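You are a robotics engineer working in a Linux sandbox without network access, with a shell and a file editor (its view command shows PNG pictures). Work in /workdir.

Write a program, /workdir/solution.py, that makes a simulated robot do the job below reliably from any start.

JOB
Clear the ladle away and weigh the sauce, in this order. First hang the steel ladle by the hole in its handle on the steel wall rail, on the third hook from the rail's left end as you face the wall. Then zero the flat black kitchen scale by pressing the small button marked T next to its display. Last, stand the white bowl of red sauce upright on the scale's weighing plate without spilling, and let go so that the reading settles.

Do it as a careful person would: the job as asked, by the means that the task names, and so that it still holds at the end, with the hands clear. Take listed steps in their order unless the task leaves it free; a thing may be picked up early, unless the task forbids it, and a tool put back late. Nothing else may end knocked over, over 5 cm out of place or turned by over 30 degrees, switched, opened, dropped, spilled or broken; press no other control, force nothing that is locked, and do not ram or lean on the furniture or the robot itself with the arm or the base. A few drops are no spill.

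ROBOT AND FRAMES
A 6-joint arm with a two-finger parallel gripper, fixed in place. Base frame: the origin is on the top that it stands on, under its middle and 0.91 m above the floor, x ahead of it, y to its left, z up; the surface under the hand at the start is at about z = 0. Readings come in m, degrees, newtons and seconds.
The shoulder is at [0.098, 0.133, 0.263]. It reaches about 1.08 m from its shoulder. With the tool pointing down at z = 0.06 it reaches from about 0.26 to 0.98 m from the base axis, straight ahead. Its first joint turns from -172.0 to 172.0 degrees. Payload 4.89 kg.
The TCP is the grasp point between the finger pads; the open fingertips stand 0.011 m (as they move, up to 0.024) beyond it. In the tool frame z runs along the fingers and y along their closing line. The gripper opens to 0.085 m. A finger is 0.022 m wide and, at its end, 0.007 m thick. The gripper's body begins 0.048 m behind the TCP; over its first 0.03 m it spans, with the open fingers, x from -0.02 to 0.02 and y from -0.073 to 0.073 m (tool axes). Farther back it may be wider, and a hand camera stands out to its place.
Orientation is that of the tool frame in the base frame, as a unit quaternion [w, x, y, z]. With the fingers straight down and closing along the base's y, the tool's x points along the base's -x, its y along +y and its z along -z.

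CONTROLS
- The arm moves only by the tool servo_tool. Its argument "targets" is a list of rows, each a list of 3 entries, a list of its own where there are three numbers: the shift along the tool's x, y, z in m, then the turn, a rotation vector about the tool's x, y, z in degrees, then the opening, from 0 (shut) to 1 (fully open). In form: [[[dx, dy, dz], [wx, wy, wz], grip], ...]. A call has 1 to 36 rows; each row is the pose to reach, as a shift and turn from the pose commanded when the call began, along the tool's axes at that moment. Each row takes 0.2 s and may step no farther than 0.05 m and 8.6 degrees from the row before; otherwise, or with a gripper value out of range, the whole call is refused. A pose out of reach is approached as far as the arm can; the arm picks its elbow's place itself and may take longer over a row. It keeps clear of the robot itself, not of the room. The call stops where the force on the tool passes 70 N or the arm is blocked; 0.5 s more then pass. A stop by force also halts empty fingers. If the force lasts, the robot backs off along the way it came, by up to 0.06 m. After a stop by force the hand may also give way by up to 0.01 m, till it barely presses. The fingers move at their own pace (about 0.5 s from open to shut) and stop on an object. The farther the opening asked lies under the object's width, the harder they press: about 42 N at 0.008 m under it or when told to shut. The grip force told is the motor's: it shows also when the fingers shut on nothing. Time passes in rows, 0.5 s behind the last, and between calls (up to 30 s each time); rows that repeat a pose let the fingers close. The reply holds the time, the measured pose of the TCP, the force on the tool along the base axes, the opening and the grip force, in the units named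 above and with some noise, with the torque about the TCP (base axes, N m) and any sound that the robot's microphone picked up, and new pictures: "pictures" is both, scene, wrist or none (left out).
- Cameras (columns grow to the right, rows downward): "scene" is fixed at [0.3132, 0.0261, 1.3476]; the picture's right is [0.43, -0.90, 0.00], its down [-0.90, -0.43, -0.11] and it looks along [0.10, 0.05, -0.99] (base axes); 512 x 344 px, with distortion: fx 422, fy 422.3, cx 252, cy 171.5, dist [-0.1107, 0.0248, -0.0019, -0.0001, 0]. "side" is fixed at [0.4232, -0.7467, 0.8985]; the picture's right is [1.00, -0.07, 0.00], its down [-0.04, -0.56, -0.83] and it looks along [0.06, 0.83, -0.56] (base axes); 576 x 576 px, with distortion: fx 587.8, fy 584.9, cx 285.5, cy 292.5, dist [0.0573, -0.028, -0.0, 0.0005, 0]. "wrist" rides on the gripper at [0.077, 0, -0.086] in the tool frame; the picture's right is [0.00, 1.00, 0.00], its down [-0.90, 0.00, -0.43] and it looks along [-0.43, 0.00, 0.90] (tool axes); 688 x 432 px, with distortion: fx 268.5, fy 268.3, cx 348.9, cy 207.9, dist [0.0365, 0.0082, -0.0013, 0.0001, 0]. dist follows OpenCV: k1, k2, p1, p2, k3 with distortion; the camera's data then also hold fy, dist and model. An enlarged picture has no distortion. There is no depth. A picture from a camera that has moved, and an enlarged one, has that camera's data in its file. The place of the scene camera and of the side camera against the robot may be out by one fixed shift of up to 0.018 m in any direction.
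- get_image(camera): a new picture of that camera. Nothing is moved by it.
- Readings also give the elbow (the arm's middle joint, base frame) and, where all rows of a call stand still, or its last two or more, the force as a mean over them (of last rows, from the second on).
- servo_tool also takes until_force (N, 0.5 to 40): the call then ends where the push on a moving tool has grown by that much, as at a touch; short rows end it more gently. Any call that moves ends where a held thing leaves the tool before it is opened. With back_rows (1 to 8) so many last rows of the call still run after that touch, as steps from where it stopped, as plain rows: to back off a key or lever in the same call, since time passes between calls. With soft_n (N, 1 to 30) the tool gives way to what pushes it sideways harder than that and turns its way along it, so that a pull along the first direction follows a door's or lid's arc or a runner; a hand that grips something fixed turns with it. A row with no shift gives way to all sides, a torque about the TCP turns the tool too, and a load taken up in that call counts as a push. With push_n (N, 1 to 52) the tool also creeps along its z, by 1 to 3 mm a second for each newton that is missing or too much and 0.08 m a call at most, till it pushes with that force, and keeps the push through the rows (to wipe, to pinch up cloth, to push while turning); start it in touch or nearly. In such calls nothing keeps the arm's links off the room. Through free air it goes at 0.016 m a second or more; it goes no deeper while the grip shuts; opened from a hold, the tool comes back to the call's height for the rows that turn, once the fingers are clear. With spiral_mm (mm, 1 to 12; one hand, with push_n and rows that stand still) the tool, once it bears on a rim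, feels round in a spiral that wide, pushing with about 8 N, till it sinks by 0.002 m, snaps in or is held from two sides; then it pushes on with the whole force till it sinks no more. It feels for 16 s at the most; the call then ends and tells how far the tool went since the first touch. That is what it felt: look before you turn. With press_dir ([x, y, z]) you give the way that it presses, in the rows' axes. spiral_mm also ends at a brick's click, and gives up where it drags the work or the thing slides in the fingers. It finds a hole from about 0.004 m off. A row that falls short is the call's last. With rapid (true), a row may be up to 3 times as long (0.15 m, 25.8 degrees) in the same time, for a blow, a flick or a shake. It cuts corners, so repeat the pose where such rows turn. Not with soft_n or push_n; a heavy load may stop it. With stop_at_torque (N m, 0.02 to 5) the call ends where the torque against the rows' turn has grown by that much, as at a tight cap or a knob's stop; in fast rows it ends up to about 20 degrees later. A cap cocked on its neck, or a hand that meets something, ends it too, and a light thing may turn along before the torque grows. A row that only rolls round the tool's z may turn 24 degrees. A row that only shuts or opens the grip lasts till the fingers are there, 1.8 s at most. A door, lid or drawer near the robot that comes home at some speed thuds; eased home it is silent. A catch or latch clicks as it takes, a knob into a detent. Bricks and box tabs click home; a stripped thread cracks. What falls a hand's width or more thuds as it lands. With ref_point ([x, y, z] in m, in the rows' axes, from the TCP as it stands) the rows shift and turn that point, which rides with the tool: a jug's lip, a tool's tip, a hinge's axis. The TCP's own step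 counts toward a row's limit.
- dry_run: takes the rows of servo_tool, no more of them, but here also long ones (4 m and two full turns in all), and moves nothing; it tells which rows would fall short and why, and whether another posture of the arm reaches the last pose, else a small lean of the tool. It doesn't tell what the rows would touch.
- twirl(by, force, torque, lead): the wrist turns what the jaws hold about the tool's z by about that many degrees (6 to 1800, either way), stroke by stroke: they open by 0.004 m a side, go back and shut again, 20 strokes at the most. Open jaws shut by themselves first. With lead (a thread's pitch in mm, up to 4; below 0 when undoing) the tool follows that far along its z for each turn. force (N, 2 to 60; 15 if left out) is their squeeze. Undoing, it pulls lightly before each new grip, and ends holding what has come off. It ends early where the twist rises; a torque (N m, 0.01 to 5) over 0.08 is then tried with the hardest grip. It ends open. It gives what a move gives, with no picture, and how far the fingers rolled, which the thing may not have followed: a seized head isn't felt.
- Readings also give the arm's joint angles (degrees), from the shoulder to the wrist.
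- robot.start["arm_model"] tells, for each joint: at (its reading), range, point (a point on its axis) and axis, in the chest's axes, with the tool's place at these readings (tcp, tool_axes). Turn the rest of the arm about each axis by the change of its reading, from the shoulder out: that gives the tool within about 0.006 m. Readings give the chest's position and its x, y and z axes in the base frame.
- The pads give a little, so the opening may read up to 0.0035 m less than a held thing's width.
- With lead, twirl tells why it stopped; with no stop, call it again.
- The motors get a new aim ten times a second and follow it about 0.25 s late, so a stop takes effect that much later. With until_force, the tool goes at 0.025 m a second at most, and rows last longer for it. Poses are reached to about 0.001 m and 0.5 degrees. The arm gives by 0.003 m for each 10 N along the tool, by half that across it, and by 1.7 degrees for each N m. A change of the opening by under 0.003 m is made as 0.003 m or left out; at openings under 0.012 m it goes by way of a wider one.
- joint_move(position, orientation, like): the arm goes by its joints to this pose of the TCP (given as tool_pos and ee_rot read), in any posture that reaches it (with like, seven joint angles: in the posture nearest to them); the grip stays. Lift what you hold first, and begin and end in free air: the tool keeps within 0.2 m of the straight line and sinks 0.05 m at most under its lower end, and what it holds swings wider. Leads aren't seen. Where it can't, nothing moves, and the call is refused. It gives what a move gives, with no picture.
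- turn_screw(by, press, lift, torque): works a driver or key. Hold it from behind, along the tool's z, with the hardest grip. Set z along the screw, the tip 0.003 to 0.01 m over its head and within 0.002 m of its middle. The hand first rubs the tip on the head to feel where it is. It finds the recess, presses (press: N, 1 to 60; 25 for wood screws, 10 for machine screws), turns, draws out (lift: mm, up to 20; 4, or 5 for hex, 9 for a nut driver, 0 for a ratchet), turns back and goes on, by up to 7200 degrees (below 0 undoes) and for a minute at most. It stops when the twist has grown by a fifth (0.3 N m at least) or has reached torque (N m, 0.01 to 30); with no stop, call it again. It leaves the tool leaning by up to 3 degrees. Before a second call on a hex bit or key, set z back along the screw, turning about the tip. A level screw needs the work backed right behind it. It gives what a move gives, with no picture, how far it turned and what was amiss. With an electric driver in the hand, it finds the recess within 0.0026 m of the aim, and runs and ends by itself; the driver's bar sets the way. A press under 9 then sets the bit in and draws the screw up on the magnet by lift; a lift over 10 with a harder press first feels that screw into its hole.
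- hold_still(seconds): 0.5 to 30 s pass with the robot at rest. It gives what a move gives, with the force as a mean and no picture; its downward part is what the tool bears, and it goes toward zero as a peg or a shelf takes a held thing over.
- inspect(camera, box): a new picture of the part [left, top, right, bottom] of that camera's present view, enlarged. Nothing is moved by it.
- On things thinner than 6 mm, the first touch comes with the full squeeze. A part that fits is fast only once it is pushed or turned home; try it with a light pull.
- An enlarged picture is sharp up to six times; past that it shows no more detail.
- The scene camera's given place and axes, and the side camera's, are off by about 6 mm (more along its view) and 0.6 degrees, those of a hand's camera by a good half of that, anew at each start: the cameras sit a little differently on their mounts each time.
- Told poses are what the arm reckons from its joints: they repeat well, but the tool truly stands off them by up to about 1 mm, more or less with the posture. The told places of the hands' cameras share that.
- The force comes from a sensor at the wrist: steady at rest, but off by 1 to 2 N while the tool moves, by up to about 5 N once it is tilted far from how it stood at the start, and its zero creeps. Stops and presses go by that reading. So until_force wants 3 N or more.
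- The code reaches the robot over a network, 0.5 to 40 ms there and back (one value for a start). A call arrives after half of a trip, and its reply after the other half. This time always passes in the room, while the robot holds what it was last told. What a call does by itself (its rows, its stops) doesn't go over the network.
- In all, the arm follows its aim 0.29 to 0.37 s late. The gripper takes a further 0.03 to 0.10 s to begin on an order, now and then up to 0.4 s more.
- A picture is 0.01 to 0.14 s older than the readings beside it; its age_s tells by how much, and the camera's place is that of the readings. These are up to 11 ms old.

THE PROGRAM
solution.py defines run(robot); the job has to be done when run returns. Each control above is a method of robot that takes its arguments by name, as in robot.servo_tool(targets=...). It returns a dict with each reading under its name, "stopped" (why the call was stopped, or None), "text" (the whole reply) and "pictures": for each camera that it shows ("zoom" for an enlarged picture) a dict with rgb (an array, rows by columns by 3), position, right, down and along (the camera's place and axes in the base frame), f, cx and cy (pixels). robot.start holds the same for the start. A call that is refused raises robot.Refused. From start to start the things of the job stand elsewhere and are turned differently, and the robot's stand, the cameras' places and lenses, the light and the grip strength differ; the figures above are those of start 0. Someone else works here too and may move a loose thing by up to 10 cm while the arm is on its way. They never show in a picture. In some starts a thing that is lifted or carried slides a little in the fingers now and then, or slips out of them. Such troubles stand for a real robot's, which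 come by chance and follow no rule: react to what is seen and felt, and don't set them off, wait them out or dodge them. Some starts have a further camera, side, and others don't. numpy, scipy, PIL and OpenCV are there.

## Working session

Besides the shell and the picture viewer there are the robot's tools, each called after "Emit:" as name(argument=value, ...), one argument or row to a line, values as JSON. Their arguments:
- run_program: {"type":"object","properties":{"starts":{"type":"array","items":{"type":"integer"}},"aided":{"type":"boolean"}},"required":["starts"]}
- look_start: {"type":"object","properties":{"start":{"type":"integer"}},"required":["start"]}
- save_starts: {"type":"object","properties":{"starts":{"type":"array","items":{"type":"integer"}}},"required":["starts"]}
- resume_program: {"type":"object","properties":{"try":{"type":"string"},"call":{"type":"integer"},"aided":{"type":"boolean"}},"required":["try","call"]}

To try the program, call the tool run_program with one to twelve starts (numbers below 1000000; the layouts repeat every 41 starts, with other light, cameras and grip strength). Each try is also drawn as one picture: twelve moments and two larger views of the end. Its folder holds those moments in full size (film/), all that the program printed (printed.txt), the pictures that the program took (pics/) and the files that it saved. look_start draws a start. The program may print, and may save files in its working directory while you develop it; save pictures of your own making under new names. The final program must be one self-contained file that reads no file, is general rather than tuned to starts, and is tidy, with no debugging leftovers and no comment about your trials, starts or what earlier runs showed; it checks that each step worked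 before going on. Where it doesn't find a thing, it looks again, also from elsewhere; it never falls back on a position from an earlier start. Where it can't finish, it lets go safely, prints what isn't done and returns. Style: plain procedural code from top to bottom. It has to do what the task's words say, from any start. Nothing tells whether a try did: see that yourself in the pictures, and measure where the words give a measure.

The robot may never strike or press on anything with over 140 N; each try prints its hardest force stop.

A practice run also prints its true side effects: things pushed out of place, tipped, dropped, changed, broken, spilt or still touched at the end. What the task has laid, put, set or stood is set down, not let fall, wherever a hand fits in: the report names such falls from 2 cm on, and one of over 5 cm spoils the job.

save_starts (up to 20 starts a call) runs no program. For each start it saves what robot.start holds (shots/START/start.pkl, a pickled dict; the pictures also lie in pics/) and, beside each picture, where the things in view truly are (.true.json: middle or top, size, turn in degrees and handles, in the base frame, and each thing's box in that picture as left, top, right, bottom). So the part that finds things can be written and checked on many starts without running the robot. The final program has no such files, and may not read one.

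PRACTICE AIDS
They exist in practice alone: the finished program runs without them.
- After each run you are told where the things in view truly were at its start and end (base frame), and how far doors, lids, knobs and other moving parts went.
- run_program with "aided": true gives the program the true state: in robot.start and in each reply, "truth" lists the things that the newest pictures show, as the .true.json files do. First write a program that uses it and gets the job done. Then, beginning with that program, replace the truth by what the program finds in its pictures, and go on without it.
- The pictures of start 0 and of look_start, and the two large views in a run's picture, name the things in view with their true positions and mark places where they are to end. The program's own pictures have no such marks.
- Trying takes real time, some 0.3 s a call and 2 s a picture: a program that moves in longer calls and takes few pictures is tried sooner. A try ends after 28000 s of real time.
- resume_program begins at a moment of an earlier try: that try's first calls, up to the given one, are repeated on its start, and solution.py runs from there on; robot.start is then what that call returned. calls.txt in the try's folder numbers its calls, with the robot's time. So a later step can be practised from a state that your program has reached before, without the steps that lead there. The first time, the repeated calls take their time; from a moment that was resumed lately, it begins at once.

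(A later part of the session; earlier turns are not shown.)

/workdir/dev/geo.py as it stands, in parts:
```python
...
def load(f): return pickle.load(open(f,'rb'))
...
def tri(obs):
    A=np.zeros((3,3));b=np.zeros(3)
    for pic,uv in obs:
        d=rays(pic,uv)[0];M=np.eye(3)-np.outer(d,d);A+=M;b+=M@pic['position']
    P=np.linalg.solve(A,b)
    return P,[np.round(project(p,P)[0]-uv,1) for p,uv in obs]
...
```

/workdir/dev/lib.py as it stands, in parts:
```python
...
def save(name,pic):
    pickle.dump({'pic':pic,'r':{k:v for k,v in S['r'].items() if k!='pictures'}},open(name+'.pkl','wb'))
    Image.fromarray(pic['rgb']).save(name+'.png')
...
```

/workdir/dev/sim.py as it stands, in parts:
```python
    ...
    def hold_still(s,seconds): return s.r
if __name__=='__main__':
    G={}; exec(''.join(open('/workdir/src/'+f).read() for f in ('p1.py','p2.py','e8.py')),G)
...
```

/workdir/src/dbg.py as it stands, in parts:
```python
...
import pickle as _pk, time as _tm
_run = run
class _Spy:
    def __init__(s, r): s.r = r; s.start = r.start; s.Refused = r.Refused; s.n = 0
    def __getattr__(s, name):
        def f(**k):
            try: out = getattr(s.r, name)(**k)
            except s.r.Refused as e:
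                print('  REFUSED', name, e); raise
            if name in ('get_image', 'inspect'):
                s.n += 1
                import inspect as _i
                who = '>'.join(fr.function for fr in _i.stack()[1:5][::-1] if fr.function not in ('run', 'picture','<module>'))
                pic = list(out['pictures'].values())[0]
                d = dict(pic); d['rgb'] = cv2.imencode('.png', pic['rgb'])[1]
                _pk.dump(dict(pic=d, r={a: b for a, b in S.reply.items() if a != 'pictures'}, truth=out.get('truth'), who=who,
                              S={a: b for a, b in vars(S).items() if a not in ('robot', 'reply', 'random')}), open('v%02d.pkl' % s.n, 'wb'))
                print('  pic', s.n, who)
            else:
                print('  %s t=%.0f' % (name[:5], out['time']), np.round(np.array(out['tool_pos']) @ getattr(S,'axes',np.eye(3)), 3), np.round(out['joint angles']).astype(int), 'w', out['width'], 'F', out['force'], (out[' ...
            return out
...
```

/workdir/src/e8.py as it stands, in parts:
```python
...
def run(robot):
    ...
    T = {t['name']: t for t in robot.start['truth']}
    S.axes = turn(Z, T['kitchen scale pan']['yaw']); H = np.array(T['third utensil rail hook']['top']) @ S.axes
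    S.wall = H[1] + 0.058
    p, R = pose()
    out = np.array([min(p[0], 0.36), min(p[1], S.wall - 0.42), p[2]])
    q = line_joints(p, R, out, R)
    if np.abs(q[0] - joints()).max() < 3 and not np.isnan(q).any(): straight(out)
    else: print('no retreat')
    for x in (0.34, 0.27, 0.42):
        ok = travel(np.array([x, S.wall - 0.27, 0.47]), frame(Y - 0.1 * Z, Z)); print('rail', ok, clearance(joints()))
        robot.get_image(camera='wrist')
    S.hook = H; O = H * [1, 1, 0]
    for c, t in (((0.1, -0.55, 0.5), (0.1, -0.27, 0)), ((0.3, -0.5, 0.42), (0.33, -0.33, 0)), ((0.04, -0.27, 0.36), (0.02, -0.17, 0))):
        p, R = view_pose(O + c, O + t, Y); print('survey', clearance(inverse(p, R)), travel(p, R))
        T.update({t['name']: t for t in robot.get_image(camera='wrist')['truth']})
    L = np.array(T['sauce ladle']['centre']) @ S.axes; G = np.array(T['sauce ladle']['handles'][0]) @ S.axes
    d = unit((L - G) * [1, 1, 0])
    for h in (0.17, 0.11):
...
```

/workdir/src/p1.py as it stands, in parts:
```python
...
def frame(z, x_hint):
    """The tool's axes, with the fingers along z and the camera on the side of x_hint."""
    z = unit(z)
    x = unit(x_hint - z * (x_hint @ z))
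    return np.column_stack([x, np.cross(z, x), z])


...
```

Emit:
run_program(
  starts=[0,2,12,27,31,18],
  aided=true,
)

```text
start 0: the program ran to its end; ended at 17 s after 18 calls; force stops 0; side effects: none; picture: runs/016_start0/film.png
truly, at the start (base frame, m): sauce ladle middle [0.304, 0.253, 0.03], turned -149.0 degrees; third utensil rail hook top [0.4, 0.289, 0.515], turned 0.0 degrees; kitchen scale tare button middle [0.805, -0.123, 0.019], slid to -0.0 (shut 0.0, open 0.002); small bowl middle [0.344, -0.048, 0.034], turned 156.0 degrees; kitchen scale pan top [0.75, -0.019, 0.018], turned 0.0 degrees; left wall cupboard door middle [0.65, 0.027, 0.969], turned to 0.0 degrees (shut 0.0, open 108.0)
truly, at the end (base frame, m): sauce ladle middle [0.304, 0.253, 0.03], turned -149.0 degrees; third utensil rail hook top [0.4, 0.289, 0.515], turned 0.0 degrees; kitchen scale tare button middle [0.805, -0.123, 0.019], slid to -0.0 (shut 0.0, open 0.002); small bowl middle [0.344, -0.048, 0.034], turned 156.0 degrees; kitchen scale pan top [0.75, -0.019, 0.018], turned 0.0 degrees; spray bottle middle [0.029, 0.301, 0.135], turned 0.0 degrees
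truly, parts that move: kitchen scale tare button slides from 0 (shut) to 2 (open) mm: -0 at the start, -0 to -0 on the way, -0 at the end; left wall cupboard door turns from 0 (shut) to 108 (open) degrees: 0 at the start, 0 to 0 on the way, 0 at the end; blender speed dial turns from 0 (shut) to 120 (open) degrees: 0 at the start, 0 to 0 on the way, 0 at the end; blender drive turns from 0 (shut) to 180 (open) degrees: -0 at the start, -0 to -0 on the way, -0 at the end
  servo t=2 [ 0.36  -0.073  0.676] [-39 -17   0  68  50  90 -40] w 0.0851 F [0.7, 1.5, 0.5]  
  joint t=3 [ 0.428 -0.077  0.51 ] [-54 -17   0  96  58  60  -6] w 0.0851 F [-1.0, 1.3, 1.4]  
  joint t=5 [0.34  0.077 0.47 ] [-55 -14   0 116  19  55   4] w 0.0851 F [-0.5, 2.1, 1.4]  
rail True [0.0281]
  pic 1 _run_code
  joint t=6 [0.27  0.077 0.47 ] [-68 -24   0 122  15  68   2] w 0.0851 F [-0.7, 1.9, 1.2]  
rail True [0.0195]
  pic 2 _run_code
  joint t=8 [0.42  0.077 0.47 ] [-44  -3   0 107  22  45   6] w 0.0851 F [-2.0, 1.6, 0.8]  
rail True [0.0231]
  pic 3 _run_code
  joint t=9 [ 0.5   -0.261  0.384] [-57  17   0  79  59  68  26] w 0.0851 F [-1.0, 1.4, 0.2]  
survey [0.0517] True
  pic 4 _run_code
  joint t=10 [ 0.708 -0.225  0.306] [-40  35   0  66  78  62  43] w 0.0851 F [-0.5, 1.1, 0.7]  
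survey [0.047] True
  pic 5 _run_code
  joint t=12 [ 0.583 -0.119  0.302] [-39  14   0  96  89  66  47] w 0.0851 F [-0.1, 0.8, 0.4]  
  joint t=14 [ 0.433 -0.007  0.248] [-37  -7   0 126  98  69  50] w 0.0851 F [0.7, 1.4, 0.1]  
survey [0.0298] True
  pic 6 _run_code
ladle [np.float64(-1.0), np.float64(0.0010000000002419601)]
ladle [np.float64(-1.0), np.float64(0.006716536577039099)]
  joint t=15 [0.417 0.138 0.177] [ -6  -1   0 133 121  80  22] w 0.0851 F [0.5, 0.4, 0.1]  
  joint t=17 [0.338 0.272 0.129] [ 24   5   0 139 144  90  -5] w 0.0851 F [0.7, 0.4, 0.4]  
  pic 7 _run_code
{}

start 2: the program ran to its end; ended at 22 s after 23 calls; force stops 0; side effects: none; picture: runs/016_start2/film.png
truly, at the start (base frame, m): sauce ladle middle [0.488, 0.091, 0.03], turned 75.0 degrees; third utensil rail hook top [0.4, 0.239, 0.515], turned 0.0 degrees; kitchen scale tare button middle [0.805, -0.175, 0.019], slid to -0.0 (shut 0.0, open 0.002); small bowl middle [0.519, -0.126, 0.034], turned 159.0 degrees; kitchen scale pan top [0.75, -0.071, 0.018], turned 0.0 degrees; left wall cupboard door middle [0.65, -0.023, 0.969], turned to 0.0 degrees (shut 0.0, open 108.0)
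truly, at the end (base frame, m): sauce ladle middle [0.488, 0.091, 0.03], turned 75.0 degrees; third utensil rail hook top [0.4, 0.239, 0.515], turned 0.0 degrees; kitchen scale tare button middle [0.805, -0.175, 0.019], slid to -0.0 (shut 0.0, open 0.002); small bowl middle [0.519, -0.126, 0.034], turned 159.0 degrees; kitchen scale pan top [0.75, -0.071, 0.018], turned 0.0 degrees; kitchen scale middle [0.75, -0.089, 0.009], turned 0.0 degrees; blender speed dial middle [0.8, 0.065, 0.085], turned to 0.0 degrees (shut 0.0, open 120.0); blender jug middle [0.825, 0.158, 0.253], turned 0.0 degrees; blender drive middle [0.8, 0.158, 0.147], turned to -0.0 degrees (shut 0.0, open 180.0); blender lid middle [0.8, 0.158, 0.362], turned 0.0 degrees; top kitchen unit drawer middle [0.299, -0.075, -0.132], slid to 0.0 (shut 0.0, open 0.475); blender middle [0.8, 0.158, 0.075], turned 0.0 degrees
truly, parts that move: kitchen scale tare button slides from 0 (shut) to 2 (open) mm: -0 at the start, -0 to -0 on the way, -0 at the end; left wall cupboard door turns from 0 (shut) to 108 (open) degrees: 0 at the start, 0 to 0 on the way, 0 at the end; spray bottle trigger turns from 0 (shut) to 20 (open) degrees: -0 at the start, -0 to -0 on the way, -0 at the end; blender speed dial turns from 0 (shut) to 120 (open) degrees: 0 at the start, 0 to 0 on the way, 0 at the end; blender drive turns from 0 (shut) to 180 (open) degrees: -0 at the start, -0 to -0 on the way, -0 at the end; top kitchen unit drawer slides from 0 (shut) to 475 (open) mm: 0 at the start, 0 to 0 on the way, 0 at the end
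  servo t=1 [ 0.359 -0.123  0.647] [-47 -18   0  73  56  90 -47] w 0.0853 F [0.6, -0.1, 0.2]  
  joint t=2 [ 0.34  -0.094  0.524] [-52 -10   0  86  41  83 -22] w 0.0853 F [0.5, 0.5, 0.9]  
  joint t=4 [0.339 0.027 0.47 ] [-60  -9   0 112  20  60   4] w 0.0853 F [2.1, -0.7, 1.6]  
rail True [0.028]
  pic 1 _run_code
  joint t=5 [0.27  0.027 0.47 ] [-72 -17   0 118  17  72   2] w 0.0853 F [2.5, -0.5, 2.1]  
rail True [0.0309]
  pic 2 _run_code
  joint t=6 [0.42  0.027 0.47 ] [-49   1   0 103  21  50   5] w 0.0853 F [2.3, -0.2, 2.0]  
rail True [0.0243]
  pic 3 _run_code
  joint t=8 [ 0.5   -0.311  0.385] [-59  22   0  72  56  70  24] w 0.0853 F [0.9, 0.4, 1.0]  
survey [0.0527] True
  pic 4 _run_code
  joint t=9 [ 0.708 -0.275  0.306] [-43  39   0  59  74  63  40] w 0.0853 F [0.3, 0.0, 0.2]  
survey [0.0259] True
  pic 5 _run_code
  joint t=11 [ 0.582 -0.175  0.303] [-43  17   0  91  85  67  42] w 0.0853 F [0.7, 0.1, 0.6]  
  joint t=12 [ 0.433 -0.057  0.248] [-43  -5   0 124  97  71  44] w 0.0853 F [0.3, 0.2, 1.3]  
survey [0.0279] True
  pic 6 _run_code
ladle [np.float64(0.026007672172200513), np.float64(0.026007672172200513)]
  joint t=14 [ 0.456 -0.007  0.21 ] [-27  -2   0 127 114  81 -20] w 0.0853 F [0.2, 0.3, 0.4]  
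  joint t=16 [0.476 0.054 0.189] [-11   0   0 131 131  90 -85] w 0.0853 F [-0.2, -0.1, -0.2]  
  pic 7 _run_code
ladle [np.float64(0.039291889956105525), np.float64(0.039291889956105525)]
  joint t=17 [0.477 0.054 0.129] [-11   8   0 134 143  90 -84] w 0.0853 F [-0.3, 0.5, 0.2]  
  pic 8 _run_code
  joint t=20 [ 0.511 -0.033  0.178] [-22   6   0 127 133  90 -13] w 0.0853 F [0.1, 0.7, 0.0]  
  joint t=22 [ 0.519 -0.126  0.234] [-32   4   0 119 123  90  58] w 0.0853 F [0.2, 0.8, -0.2]  
  pic 9 _run_code
{}

start 12: the program ran to its end; ended at 24 s after 25 calls; force stops 0; side effects: none; picture: runs/016_start12/film.png
truly, at the start (base frame, m): sauce ladle middle [0.251, 0.077, 0.03], turned -73.0 degrees; third utensil rail hook top [0.4, 0.389, 0.515], turned 0.0 degrees; kitchen scale tare button middle [0.741, -0.086, 0.019], slid to -0.0 (shut 0.0, open 0.002); small bowl middle [0.44, 0.06, 0.034], turned -26.0 degrees; kitchen scale pan top [0.686, 0.018, 0.018], turned 0.0 degrees
truly, at the end (base frame, m): sauce ladle middle [0.251, 0.077, 0.03], turned -73.0 degrees; third utensil rail hook top [0.4, 0.389, 0.515], turned 0.0 degrees; kitchen scale tare button middle [0.741, -0.086, 0.019], slid to -0.0 (shut 0.0, open 0.002); small bowl middle [0.44, 0.06, 0.034], turned -26.0 degrees; kitchen scale pan top [0.686, 0.018, 0.018], turned 0.0 degrees; kitchen scale middle [0.686, 0.0, 0.009], turned 0.0 degrees; blender speed dial middle [0.8, 0.215, 0.085], turned to 0.0 degrees (shut 0.0, open 120.0); kitchen unit cupboard drawer middle [0.937, 0.075, -0.132], slid to 0.0 (shut 0.0, open 0.475); blender drive middle [0.8, 0.308, 0.147], turned to -0.0 degrees (shut 0.0, open 180.0); blender middle [0.8, 0.308, 0.075],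 turned 0.0 degrees; blender jug middle [0.825, 0.308, 0.253], turned 0.0 degrees; stand mixer beater middle [1.11, 0.098, 0.131], turned to 0.0 degrees (shut 0.0, open 180.0); mixer bowl middle [1.128, 0.098, 0.116], turned 0.0 degrees; blender lid middle [0.8, 0.308, 0.362], turned 0.0 degrees
truly, parts that move: kitchen scale tare button slides from 0 (shut) to 2 (open) mm: -0 at the start, -0 to -0 on the way, -0 at the end; spray bottle trigger turns from 0 (shut) to 20 (open) degrees: -0 at the start, -0 to -0 on the way, -0 at the end; blender speed dial turns from 0 (shut) to 120 (open) degrees: 0 at the start, 0 to 0 on the way, 0 at the end; blender drive turns from 0 (shut) to 180 (open) degrees: -0 at the start, -0 to -0 on the way, -0 at the end; top kitchen unit drawer slides from 0 (shut) to 475 (open) mm: 0 at the start, 0 to 0 on the way, 0 at the end; kitchen unit cupboard drawer slides from 0 (shut) to 475 (open) mm: 0 at the start, 0 to 0 on the way, 0 at the end; stand mixer beater turns from 0 (shut) to 180 (open) degrees: 0 at the start, 0 to 0 on the way, 0 at the end
  servo t=1 [ 0.36  -0.009  0.624] [-28 -22   0  80  58  90 -28] w 0.0852 F [0.2, 0.4, 0.1]  
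  joint t=2 [0.326 0.06  0.498] [-34 -16   0  96  38  75  -3] w 0.0852 F [-0.1, 0.0, 0.1]  
  joint t=4 [0.34  0.177 0.47 ] [-40 -20   0 120  19  41   7] w 0.0852 F [-2.1, -0.7, 0.1]  
rail True [0.0276]
  pic 1 _run_code
  joint t=5 [0.27  0.177 0.47 ] [-55 -33   0 127  11  55   4] w 0.0852 F [-1.1, -0.6, -0.2]  
rail True [0.0288]
  pic 2 _run_code
  joint t=6 [0.345 0.14  0.419] [-62 -24   0 138  14  41 -10] w 0.0852 F [-3.2, 0.5, -0.2]  
  joint t=8 [0.42  0.178 0.47 ] [-31  -8   0 112  25  32  10] w 0.0852 F [-2.1, -0.8, -0.3]  
rail True [0.0237]
  pic 3 _run_code
  joint t=9 [ 0.5   -0.161  0.385] [-51   8   0  91  64  65  31] w 0.0852 F [-1.2, 0.1, -0.1]  
survey [0.0507] True
  pic 4 _run_code
  joint t=11 [ 0.709 -0.124  0.305] [-34  28   0  76  86  60  50] w 0.0852 F [-0.2, -0.1, -0.3]  
survey [0.0541] True
  pic 5 _run_code
  joint t=13 [ 0.585 -0.008  0.299] [-29   9   0 103  96  63  57] w 0.0852 F [-0.4, 0.1, 0.6]  
  joint t=14 [0.434 0.092 0.248] [-24 -10   0 130 105  65  64] w 0.0852 F [-0.2, -0.4, -0.2]  
survey [0.0448] True
  pic 6 _run_code
ladle [np.float64(0.044605040027638196), np.float64(0.044605040027638196)]
  joint t=15 [0.328 0.119 0.228] [-15 -28   0 142 107  78  66] w 0.0852 F [0.6, 0.5, -0.8]  
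  joint t=17 [0.242 0.114 0.189] [ -6 -45   0 155 110  90  68] w 0.0852 F [0.0, 0.2, -0.6]  
  pic 7 _run_code
ladle [np.float64(-1.0), np.float64(-1.0)]
  joint t=19 [0.334 0.092 0.228] [ -9 -28   0 143 116  90  74] w 0.0852 F [0.3, -0.1, -0.7]  
  joint t=20 [0.44  0.06  0.234] [-11 -10   0 132 122  90  79] w 0.0852 F [-0.1, 0.2, -0.7]  
  pic 8 _run_code
  joint t=22 [ 0.601 -0.006  0.224] [-15  13   0 110 122  90  75] w 0.0852 F [-0.8, 0.8, -0.2]  
  joint t=24 [ 0.741 -0.085  0.149] [-18  36   0  88 124  90  72] w 0.0852 F [-0.5, 0.0, -0.1]  
  pic 9 _run_code
{}

start 27: the program ran to its end; ended at 21 s after 24 calls; force stops 0; side effects: none; picture: runs/016_start27/film.png
truly, at the start (base frame, m): sauce ladle middle [0.38, 0.014, 0.03], turned 152.0 degrees; third utensil rail hook top [0.487, -0.008, 0.515], turned -45.0 degrees; kitchen scale tare button middle [0.492, -0.575, 0.019], slid to -0.0 (shut 0.0, open 0.002); small bowl middle [0.282, -0.306, 0.034], turned 56.0 degrees; kitchen scale pan top [0.527, -0.463, 0.018], turned -45.0 degrees
truly, at the end (base frame, m): sauce ladle middle [0.38, 0.014, 0.03], turned 152.0 degrees; third utensil rail hook top [0.487, -0.008, 0.515], turned -45.0 degrees; kitchen scale tare button middle [0.492, -0.575, 0.019], slid to -0.0 (shut 0.0, open 0.002); small bowl middle [0.282, -0.306, 0.034], turned 56.0 degrees; kitchen scale pan top [0.527, -0.463, 0.018], turned -45.0 degrees; kitchen scale middle [0.514, -0.476, 0.009], turned -45.0 degrees; top kitchen unit drawer middle [0.194, -0.158, -0.132], slid to 0.0 (shut 0.0, open 0.475); blender speed dial middle [0.647, -0.413, 0.085], turned to 0.0 degrees (shut 0.0, open 120.0); blender drive middle [0.713, -0.348, 0.147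], turned to -0.0 degrees (shut 0.0, open 180.0); blender jug middle [0.731, -0.365, 0.253], turned -45.0 degrees
truly, parts that move: kitchen scale tare button slides from 0 (shut) to 2 (open) mm: -0 at the start, -0 to -0 on the way, -0 at the end; blender speed dial turns from 0 (shut) to 120 (open) degrees: 0 at the start, 0 to 0 on the way, 0 at the end; blender drive turns from 0 (shut) to 180 (open) degrees: -0 at the start, -0 to -0 on the way, -0 at the end; top kitchen unit drawer slides from 0 (shut) to 475 (open) mm: 0 at the start, 0 to 0 on the way, 0 at the end
  servo t=1 [ 0.419 -0.204  0.629] [-96  -2   0  64  62  90 -96] w 0.0851 F [-0.1, -0.3, -0.1]  
  joint t=3 [ 0.372 -0.025  0.498] [-96  -7   0  90  41  71 -46] w 0.0851 F [-0.5, -0.4, -1.3]  
  joint t=5 [0.339 0.127 0.47 ] [-96 -12   0 114  20  52   4] w 0.0851 F [-1.0, 0.0, 2.0]  
rail True [0.0285]
  pic 1 _run_code
  REFUSED joint_move it found no way there; nothing moved
rail False [0.0285]
  pic 2 _run_code
  joint t=6 [0.379 0.101 0.461] [-92   4   0 110  14  51  25] w 0.0851 F [-1.0, 0.6, 3.3]  
  joint t=8 [0.42  0.127 0.47 ] [-86  -1   0 105  22  42   6] w 0.0851 F [-0.6, 0.3, 2.5]  
rail True [0.0246]
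  pic 3 _run_code
  joint t=9 [ 0.45  -0.21   0.384] [-104   14    0   84   59   69   24] w 0.0851 F [-0.6, 0.0, -0.7]  
survey [0.0512] True
  pic 4 _run_code
  joint t=11 [ 0.658 -0.175  0.306] [-87  30   0  73  80  62  41] w 0.0851 F [-0.7, -0.3, -0.4]  
survey [0.0353] True
  pic 5 _run_code
  joint t=12 [ 0.529 -0.068  0.304] [-86   9   0 102  88  66  44] w 0.0851 F [0.1, -0.3, -0.3]  
  joint t=14 [0.384 0.042 0.248] [-84 -13   0 130  96  70  48] w 0.0851 F [0.1, -0.9, -1.5]  
survey [0.0366] True
  pic 6 _run_code
ladle [np.float64(-1.0), np.float64(0.009636670515758498)]
  joint t=15 [0.362 0.171 0.21 ] [-54 -11   0 135 113  80  28] w 0.0851 F [0.1, -0.8, -0.7]  
  joint t=17 [0.296 0.288 0.189] [-23 -10   0 140 130  90   8] w 0.0851 F [-0.2, 0.2, 0.2]  
  pic 7 _run_code
ladle [np.float64(-1.0), np.float64(0.026018729708966515)]
  joint t=18 [0.296 0.288 0.129] [-23  -1   0 144 144  90   8] w 0.0851 F [0.6, 0.5, 0.2]  
  pic 8 _run_code
  joint t=20 [0.396 0.152 0.178] [-49  -6   0 138 133  90  34] w 0.0851 F [0.0, 0.5, 0.2]  
  joint t=21 [ 0.415 -0.017  0.234] [-75 -11   0 132 121  90  60] w 0.0851 F [0.2, 0.9, -0.2]  
  pic 9 _run_code
{}

start 31: the program ran to its end; ended at 20 s after 21 calls; force stops 0; side effects: none; picture: runs/016_start31/film.png
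truly, at the start (base frame, m): sauce ladle middle [0.531, 0.318, 0.03], turned 27.0 degrees; third utensil rail hook top [0.35, 0.339, 0.515], turned 0.0 degrees; kitchen scale tare button middle [0.755, -0.078, 0.019], slid to -0.0 (shut 0.0, open 0.002); small bowl middle [0.461, -0.068, 0.034], turned -57.0 degrees; kitchen scale pan top [0.7, 0.026, 0.018], turned 0.0 degrees; blender lid middle [0.75, 0.258, 0.362], turned 0.0 degrees
truly, at the end (base frame, m): sauce ladle middle [0.531, 0.318, 0.03], turned 27.0 degrees; third utensil rail hook top [0.35, 0.339, 0.515], turned 0.0 degrees; kitchen scale tare button middle [0.755, -0.078, 0.019], slid to -0.0 (shut 0.0, open 0.002); small bowl middle [0.461, -0.068, 0.034], turned -57.0 degrees; kitchen scale pan top [0.7, 0.026, 0.018], turned 0.0 degrees; kitchen scale middle [0.7, 0.008, 0.009], turned 0.0 degrees; blender speed dial middle [0.75, 0.165, 0.085], turned to 0.0 degrees (shut 0.0, open 120.0); top kitchen unit drawer middle [0.249, 0.025, -0.132], slid to 0.0 (shut 0.0, open 0.475); blender jug middle [0.775, 0.258, 0.253], turned 0.0 degrees; blender drive middle [0.75, 0.258, 0.147], turned to -0.0 degrees (shut 0.0, open 180.0)
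truly, parts that move: kitchen scale tare button slides from 0 (shut) to 2 (open) mm: -0 at the start, -0 to -0 on the way, -0 at the end; blender speed dial turns from 0 (shut) to 120 (open) degrees: 0 at the start, 0 to 0 on the way, 0 at the end; blender drive turns from 0 (shut) to 180 (open) degrees: -0 at the start, -0 to -0 on the way, -0 at the end; top kitchen unit drawer slides from 0 (shut) to 475 (open) mm: 0 at the start, 0 to 0 on the way, 0 at the end
  servo t=2 [ 0.343 -0.023  0.533] [-33 -30   0  99  68  90 -33] w 0.0853 F [0.6, 0.4, 0.1]  
  joint t=4 [0.305 0.036 0.441] [-40 -20   0 107  46  78  -8] w 0.0853 F [-0.6, 0.3, -1.9]  
  joint t=5 [0.34  0.127 0.47 ] [-48 -17   0 118  19  49   5] w 0.0853 F [-0.6, 0.7, -3.5]  
rail True [0.028]
  pic 1 _run_code
  joint t=6 [0.27  0.127 0.47 ] [-63 -28   0 125  13  63   3] w 0.0853 F [0.4, 0.3, -3.9]  
rail True [0.0172]
  pic 2 _run_code
  joint t=8 [0.42  0.127 0.47 ] [-38  -6   0 110  23  39   8] w 0.0853 F [-0.4, 1.1, -3.7]  
rail True [0.0241]
  pic 3 _run_code
  joint t=10 [ 0.45  -0.211  0.384] [-58   8   0  91  61  69  24] w 0.0853 F [0.3, 1.1, -1.4]  
survey [0.0507] True
  pic 4 _run_code
  joint t=11 [ 0.658 -0.174  0.306] [-40  25   0  81  84  62  43] w 0.0853 F [-0.1, 1.2, -0.9]  
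survey [0.0476] True
  pic 5 _run_code
  joint t=12 [ 0.527 -0.063  0.305] [-38   4   0 108  90  65  48] w 0.0853 F [0.1, 1.2, -1.0]  
  joint t=14 [0.383 0.042 0.248] [-35 -18   0 134  97  69  52] w 0.0853 F [0.1, 1.1, -0.7]  
survey [0.0461] True
  pic 6 _run_code
ladle [np.float64(0.004083269132176735), np.float64(-1.0)]
ladle [np.float64(0.02627209710592101), np.float64(-1.0)]
  joint t=16 [0.461 0.126 0.201] [ -8   1   0 126 117  80  23] w 0.0853 F [-0.3, 0.4, -0.8]  
  joint t=17 [0.496 0.301 0.129] [ 20  20   0 117 138  90  -6] w 0.0853 F [0.0, -0.2, 0.0]  
  pic 7 _run_code
  joint t=18 [0.521 0.099 0.191] [ -5   7   0 123 130  90  28] w 0.0853 F [0.3, 0.3, -0.6]  
  joint t=20 [ 0.461 -0.068  0.234] [-29  -7   0 129 122  90  61] w 0.0853 F [-0.2, -0.1, -1.0]  
  pic 8 _run_code
{}

start 18: the program ran to its end; ended at 20 s after 22 calls; force stops 0; side effects: none; picture: runs/016_start18/film.png
truly, at the start (base frame, m): sauce ladle middle [0.523, 0.315, 0.03], turned -32.0 degrees; third utensil rail hook top [0.4, 0.339, 0.515], turned 0.0 degrees; kitchen scale tare button middle [0.896, -0.136, 0.019], slid to -0.0 (shut 0.0, open 0.002); small bowl middle [0.611, -0.136, 0.034], turned 77.0 degrees; kitchen scale pan top [0.841, -0.032, 0.018], turned 0.0 degrees; left wall cupboard door middle [0.65, 0.077, 0.969], turned to 0.0 degrees (shut 0.0, open 108.0)
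truly, at the end (base frame, m): sauce ladle middle [0.523, 0.315, 0.03], turned -32.0 degrees; third utensil rail hook top [0.4, 0.339, 0.515], turned 0.0 degrees; kitchen scale tare button middle [0.896, -0.136, 0.019], slid to -0.0 (shut 0.0, open 0.002); small bowl middle [0.611, -0.136, 0.034], turned 77.0 degrees; kitchen scale pan top [0.841, -0.032, 0.018], turned 0.0 degrees; kitchen scale middle [0.841, -0.05, 0.009], turned 0.0 degrees; stand mixer beater middle [1.11, 0.048, 0.131], turned to 0.0 degrees (shut 0.0, open 180.0); mixer bowl middle [1.128, 0.048, 0.116], turned 0.0 degrees; blender speed dial middle [0.8, 0.165, 0.085], turned to 0.0 degrees (shut 0.0, open 120.0); kitchen unit cupboard drawer middle [0.937, 0.025, -0.132], slid to 0.0 (shut 0.0, open 0.475); stand mixer head middle [1.11, 0.129, 0.286], turned to 0.0 degrees (shut 0.0, open 50.0); stand mixer middle [1.11, 0.118, 0.112], turned 0.0 degrees; blender jug middle [0.825, 0.258, 0.253], turned 0.0 degrees; blender middle [0.8, 0.258, 0.075], turned 0.0 degrees
truly, parts that move: kitchen scale tare button slides from 0 (shut) to 2 (open) mm: -0 at the start, -0 to -0 on the way, -0 at the end; left wall cupboard door turns from 0 (shut) to 108 (open) degrees: 0 at the start, 0 to 0 on the way, 0 at the end; spray bottle trigger turns from 0 (shut) to 20 (open) degrees: -0 at the start, -0 to -0 on the way, -0 at the end; blender speed dial turns from 0 (shut) to 120 (open) degrees: 0 at the start, 0 to 0 on the way, 0 at the end; top kitchen unit drawer slides from 0 (shut) to 475 (open) mm: 0 at the start, 0 to 0 on the way, 0 at the end; stand mixer beater turns from 0 (shut) to 180 (open) degrees: 0 at the start, 0 to 0 on the way, 0 at the end; kitchen unit cupboard drawer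 slides from 0 (shut) to 475 (open) mm: 0 at the start, 0 to 0 on the way, 0 at the end; stand mixer head turns from 0 (shut) to 50 (open) degrees: 0 at the start, 0 to 0 on the way, 0 at the end
  servo t=2 [ 0.36  -0.023  0.699] [-31 -16   0  62  47  90 -31] w 0.0852 F [0.3, 0.1, -0.1]  
  joint t=3 [ 0.446 -0.024  0.542] [-46 -18   0  93  58  58   1] w 0.0852 F [0.2, 0.2, 0.6]  
  joint t=4 [0.363 0.044 0.497] [-46 -14   0  99  33  62 -20] w 0.0852 F [0.2, 1.2, -0.6]  
  joint t=6 [0.34  0.127 0.47 ] [-48 -17   0 118  19  49   5] w 0.0852 F [-1.0, 1.5, 0.2]  
rail True [0.0282]
  pic 1 _run_code
  joint t=7 [0.27  0.127 0.47 ] [-63 -29   0 125  13  63   3] w 0.0852 F [-0.5, 2.3, 0.3]  
rail True [0.0159]
  pic 2 _run_code
  joint t=8 [0.42  0.127 0.47 ] [-38  -6   0 110  23  39   7] w 0.0852 F [-1.1, 2.0, 0.6]  
rail True [0.0245]
  pic 3 _run_code
  joint t=10 [ 0.5   -0.21   0.384] [-54  13   0  85  62  66  28] w 0.0852 F [0.4, 1.7, -0.7]  
survey [0.0511] True
  pic 4 _run_code
  joint t=11 [ 0.708 -0.174  0.305] [-37  31   0  72  83  60  46] w 0.0852 F [-0.1, 0.5, 0.4]  
survey [0.055] True
  pic 5 _run_code
  joint t=13 [ 0.583 -0.062  0.301] [-34  11   0 101  92  64  51] w 0.0852 F [0.5, 0.4, -0.2]  
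  joint t=14 [0.433 0.042 0.247] [-31 -10   0 129 101  67  56] w 0.0852 F [0.7, 0.2, -0.1]  
survey [0.0316] True
  pic 6 _run_code
ladle [np.float64(-0.005441171760441933), np.float64(-0.005343981190851312)]
ladle [np.float64(-0.005441171760441878), np.float64(-0.005343981190851312)]
  joint t=16 [ 0.61  -0.137  0.234] [-28  15   0 105 120  90  62] w 0.0852 F [-0.3, -0.2, -0.4]  
  pic 7 _run_code
  joint t=17 [ 0.772 -0.287  0.329] [-34  30   0  73 117  84  61] w 0.0852 F [-0.1, -0.5, 0.4]  
  joint t=19 [ 0.86  -0.437  0.422] [-40  45   0  42 115  78  60] w 0.0852 F [-0.5, -0.6, 0.0]  
  joint t=20 [ 0.896 -0.134  0.148] [-18  57   0  48 105  90  72] w 0.0852 F [0.2, -0.5, 0.0]  
  pic 8 _run_code
{'spray bottle': {'name': 'spray bottle', 'centre': [0.121, 0.288, 0.135], 'size': [0.111, 0.058, 0.27], 'yaw': 0.0, 'tilt': 0, 'foot_top_z': [0.0, 0.27]}}
```

```bash
cd /workdir; cat runs/016_start0/printed.txt | cut -c1-150
```

```text
  servo t=2 [ 0.36  -0.073  0.676] [-39 -17   0  68  50  90 -40] w 0.0851 F [0.7, 1.5, 0.5]  
  joint t=3 [ 0.428 -0.077  0.51 ] [-54 -17   0  96  58  60  -6] w 0.0851 F [-1.0, 1.3, 1.4]  
  joint t=5 [0.34  0.077 0.47 ] [-55 -14   0 116  19  55   4] w 0.0851 F [-0.5, 2.1, 1.4]  
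rail True [0.0281]
  pic 1 _run_code
  joint t=6 [0.27  0.077 0.47 ] [-68 -24   0 122  15  68   2] w 0.0851 F [-0.7, 1.9, 1.2]  
rail True [0.0195]
  pic 2 _run_code
  joint t=8 [0.42  0.077 0.47 ] [-44  -3   0 107  22  45   6] w 0.0851 F [-2.0, 1.6, 0.8]  
rail True [0.0231]
  pic 3 _run_code
  joint t=9 [ 0.5   -0.261  0.384] [-57  17   0  79  59  68  26] w 0.0851 F [-1.0, 1.4, 0.2]  
survey [0.0517] True
  pic 4 _run_code
  joint t=10 [ 0.708 -0.225  0.306] [-40  35   0  66  78  62  43] w 0.0851 F [-0.5, 1.1, 0.7]  
survey [0.047] True
  pic 5 _run_code
  joint t=12 [ 0.583 -0.119  0.302] [-39  14   0  96  89  66  47] w 0.0851 F [-0.1, 0.8, 0.4]  
  joint t=14 [ 0.433 -0.007  0.248] [-37  -7   0 126  98  69  50] w 0.0851 F [0.7, 1.4, 0.1]  
survey [0.0298] True
  pic 6 _run_code
ladle [np.float64(-1.0), np.float64(0.0010000000002419601)]
ladle [np.float64(-1.0), np.float64(0.006716536577039099)]
  joint t=15 [0.417 0.138 0.177] [ -6  -1   0 133 121  80  22] w 0.0851 F [0.5, 0.4, 0.1]  
  joint t=17 [0.338 0.272 0.129] [ 24   5   0 139 144  90  -5] w 0.0851 F [0.7, 0.4, 0.4]  
  pic 7 _run_code
{}
```

```bash
cd /workdir; python - <<'E'
s=open('src/dbg.py').read()
s=s.replace("_run = run\n","_run = run\nimport builtins as _b\n_log = open('log.txt', 'w', buffering=1)\ndef dlog(*a): _b.print(*a, file=_log)\ndef print(*a): _b.print(*a); dlog(*a)\n")
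s=s.replace("print('  REFUSED'","dlog('  REFUSED'").replace("print('  pic'","dlog('  pic'").replace("print('  %s t=","dlog('  %s t=")
s=s.replace("if fr.function not in ('run', 'picture','<module>')","if fr.function not in ('run', 'picture','<module>','_run_code','<listcomp>')")
open('src/dbg.py','w').write(s)
E
cat > dev/v.py <<'E'
import sys,pickle,cv2,numpy as np,glob,json,os
from PIL import Image
np.set_printoptions(precision=4,suppress=True,linewidth=200)
def lv(f):
    d=pickle.load(open(f,'rb')); d['pic']['rgb']=cv2.imdecode(d['pic']['rgb'],1); return d
def tile(ims,cols,out='/workdir/dev/a.png',w=None,labels=None):
    ims=[np.ascontiguousarray(i) for i in ims]
    if w: ims=[cv2.resize(i,(w,int(i.shape[0]*w/i.shape[1])),interpolation=cv2.INTER_AREA) for i in ims]
    H=max(i.shape[0] for i in ims);W=max(i.shape[1] for i in ims)
    M=np.zeros((H*((len(ims)+cols-1)//cols),W*cols,3),np.uint8)
    for k,i in enumerate(ims):
        if labels: cv2.putText(i,str(labels[k]),(3,13),0,0.45,(0,255,0))
        M[(k//cols)*H:(k//cols)*H+i.shape[0],(k%cols)*W:(k%cols)*W+i.shape[1]]=i
    Image.fromarray(M).save(out)
if __name__=='__main__':
    cols=int(sys.argv[1]); fs=sys.argv[2:]
    tile([lv(f)['pic']['rgb'] for f in fs],cols,w=min(688,1400//cols),labels=[f[-22:-4] for f in fs])
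E
python dev/v.py 3 runs/016_start12/v0{1,2,3,4,5,6,7,8,9}.pkl runs/016_start27/v0{3,4,6,7,8}.pkl runs/016_start18/v08.pkl
```

```text
(no output)
```

View /workdir/dev/a.png

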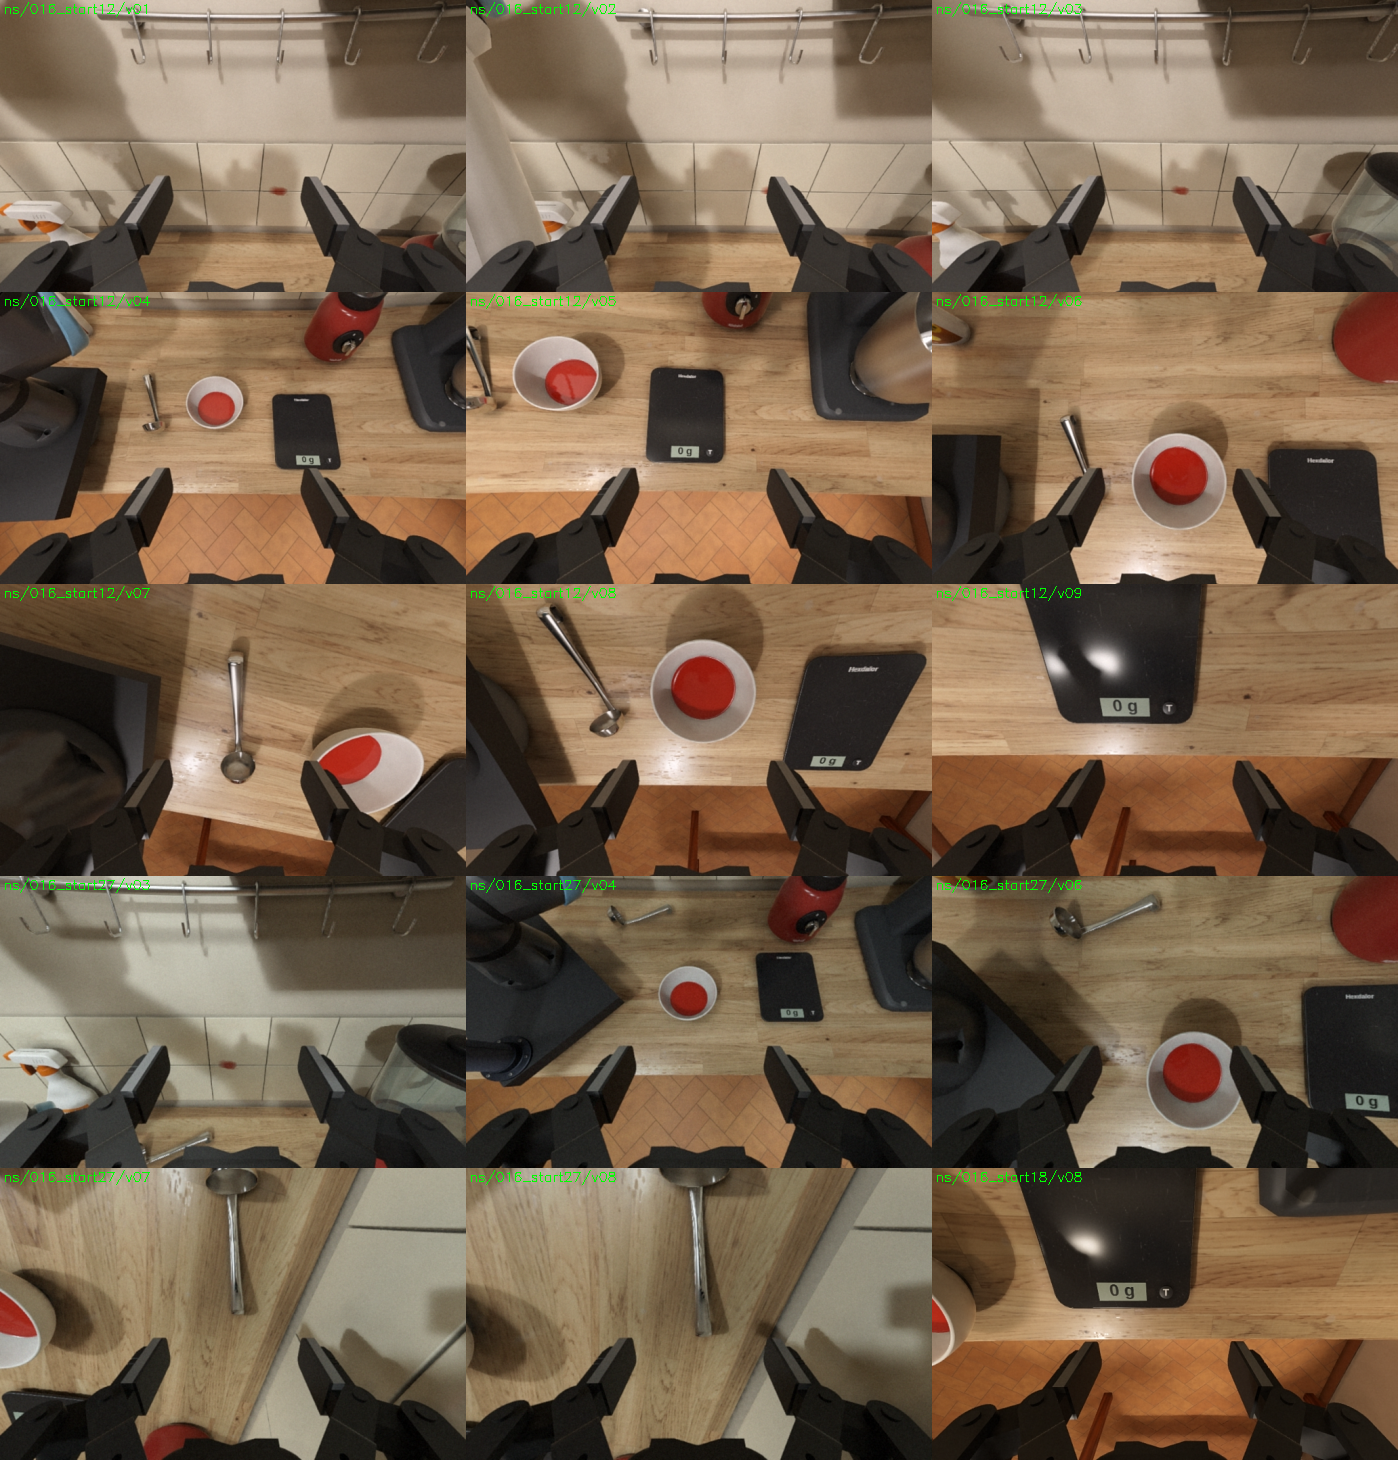

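```bash
cd /workdir; cat > dev/t6.py <<'E'
from geo import *
from v import *
k=688/466
a=lv('runs/016_start12/v04.pkl')['pic'];b=lv('runs/016_start12/v06.pkl')['pic'];c=lv('runs/016_start12/v07.pkl')['pic']
print(tri([(a,(85*k,(367-292)*k)),(b,((979-932)*k,(436-292)*k)),(c,(147*k,(677-584)*k))]))
print(tri([(a,(106*k,(374-292)*k)),(b,((1001-932)*k,(436-292)*k)),(c,(160*k,(679-584)*k))]))
E
python dev/t6.py
python - <<'E'
s=open('/workdir/src/e8.py').read()
s=s.replace("for x in (0.34, 0.27, 0.42):","for x in (0.34, 0.42):").replace("S.wall - 0.27, 0.47]), frame(Y - 0.1 * Z, Z))","S.wall - 0.27, 0.485]), frame(Y + 0.08 * Z, Z))")
s=s.replace("print(","dlog(")
open('/workdir/src/e8.py','w').write(s)
E
cat src/p1.py src/p2.py src/e8.py src/dbg.py > solution.py
```

```text
(array([0.14  , 0.1292, 0.0964]), [array([11.4,  1.8]), array([-9. , -0.1]), array([-14.6,   2.7])])
(array([0.1546, 0.1293, 0.0724]), [array([-0.6,  0.3]), array([-1.6,  0.6]), array([ 2.9, -1.5])])
```

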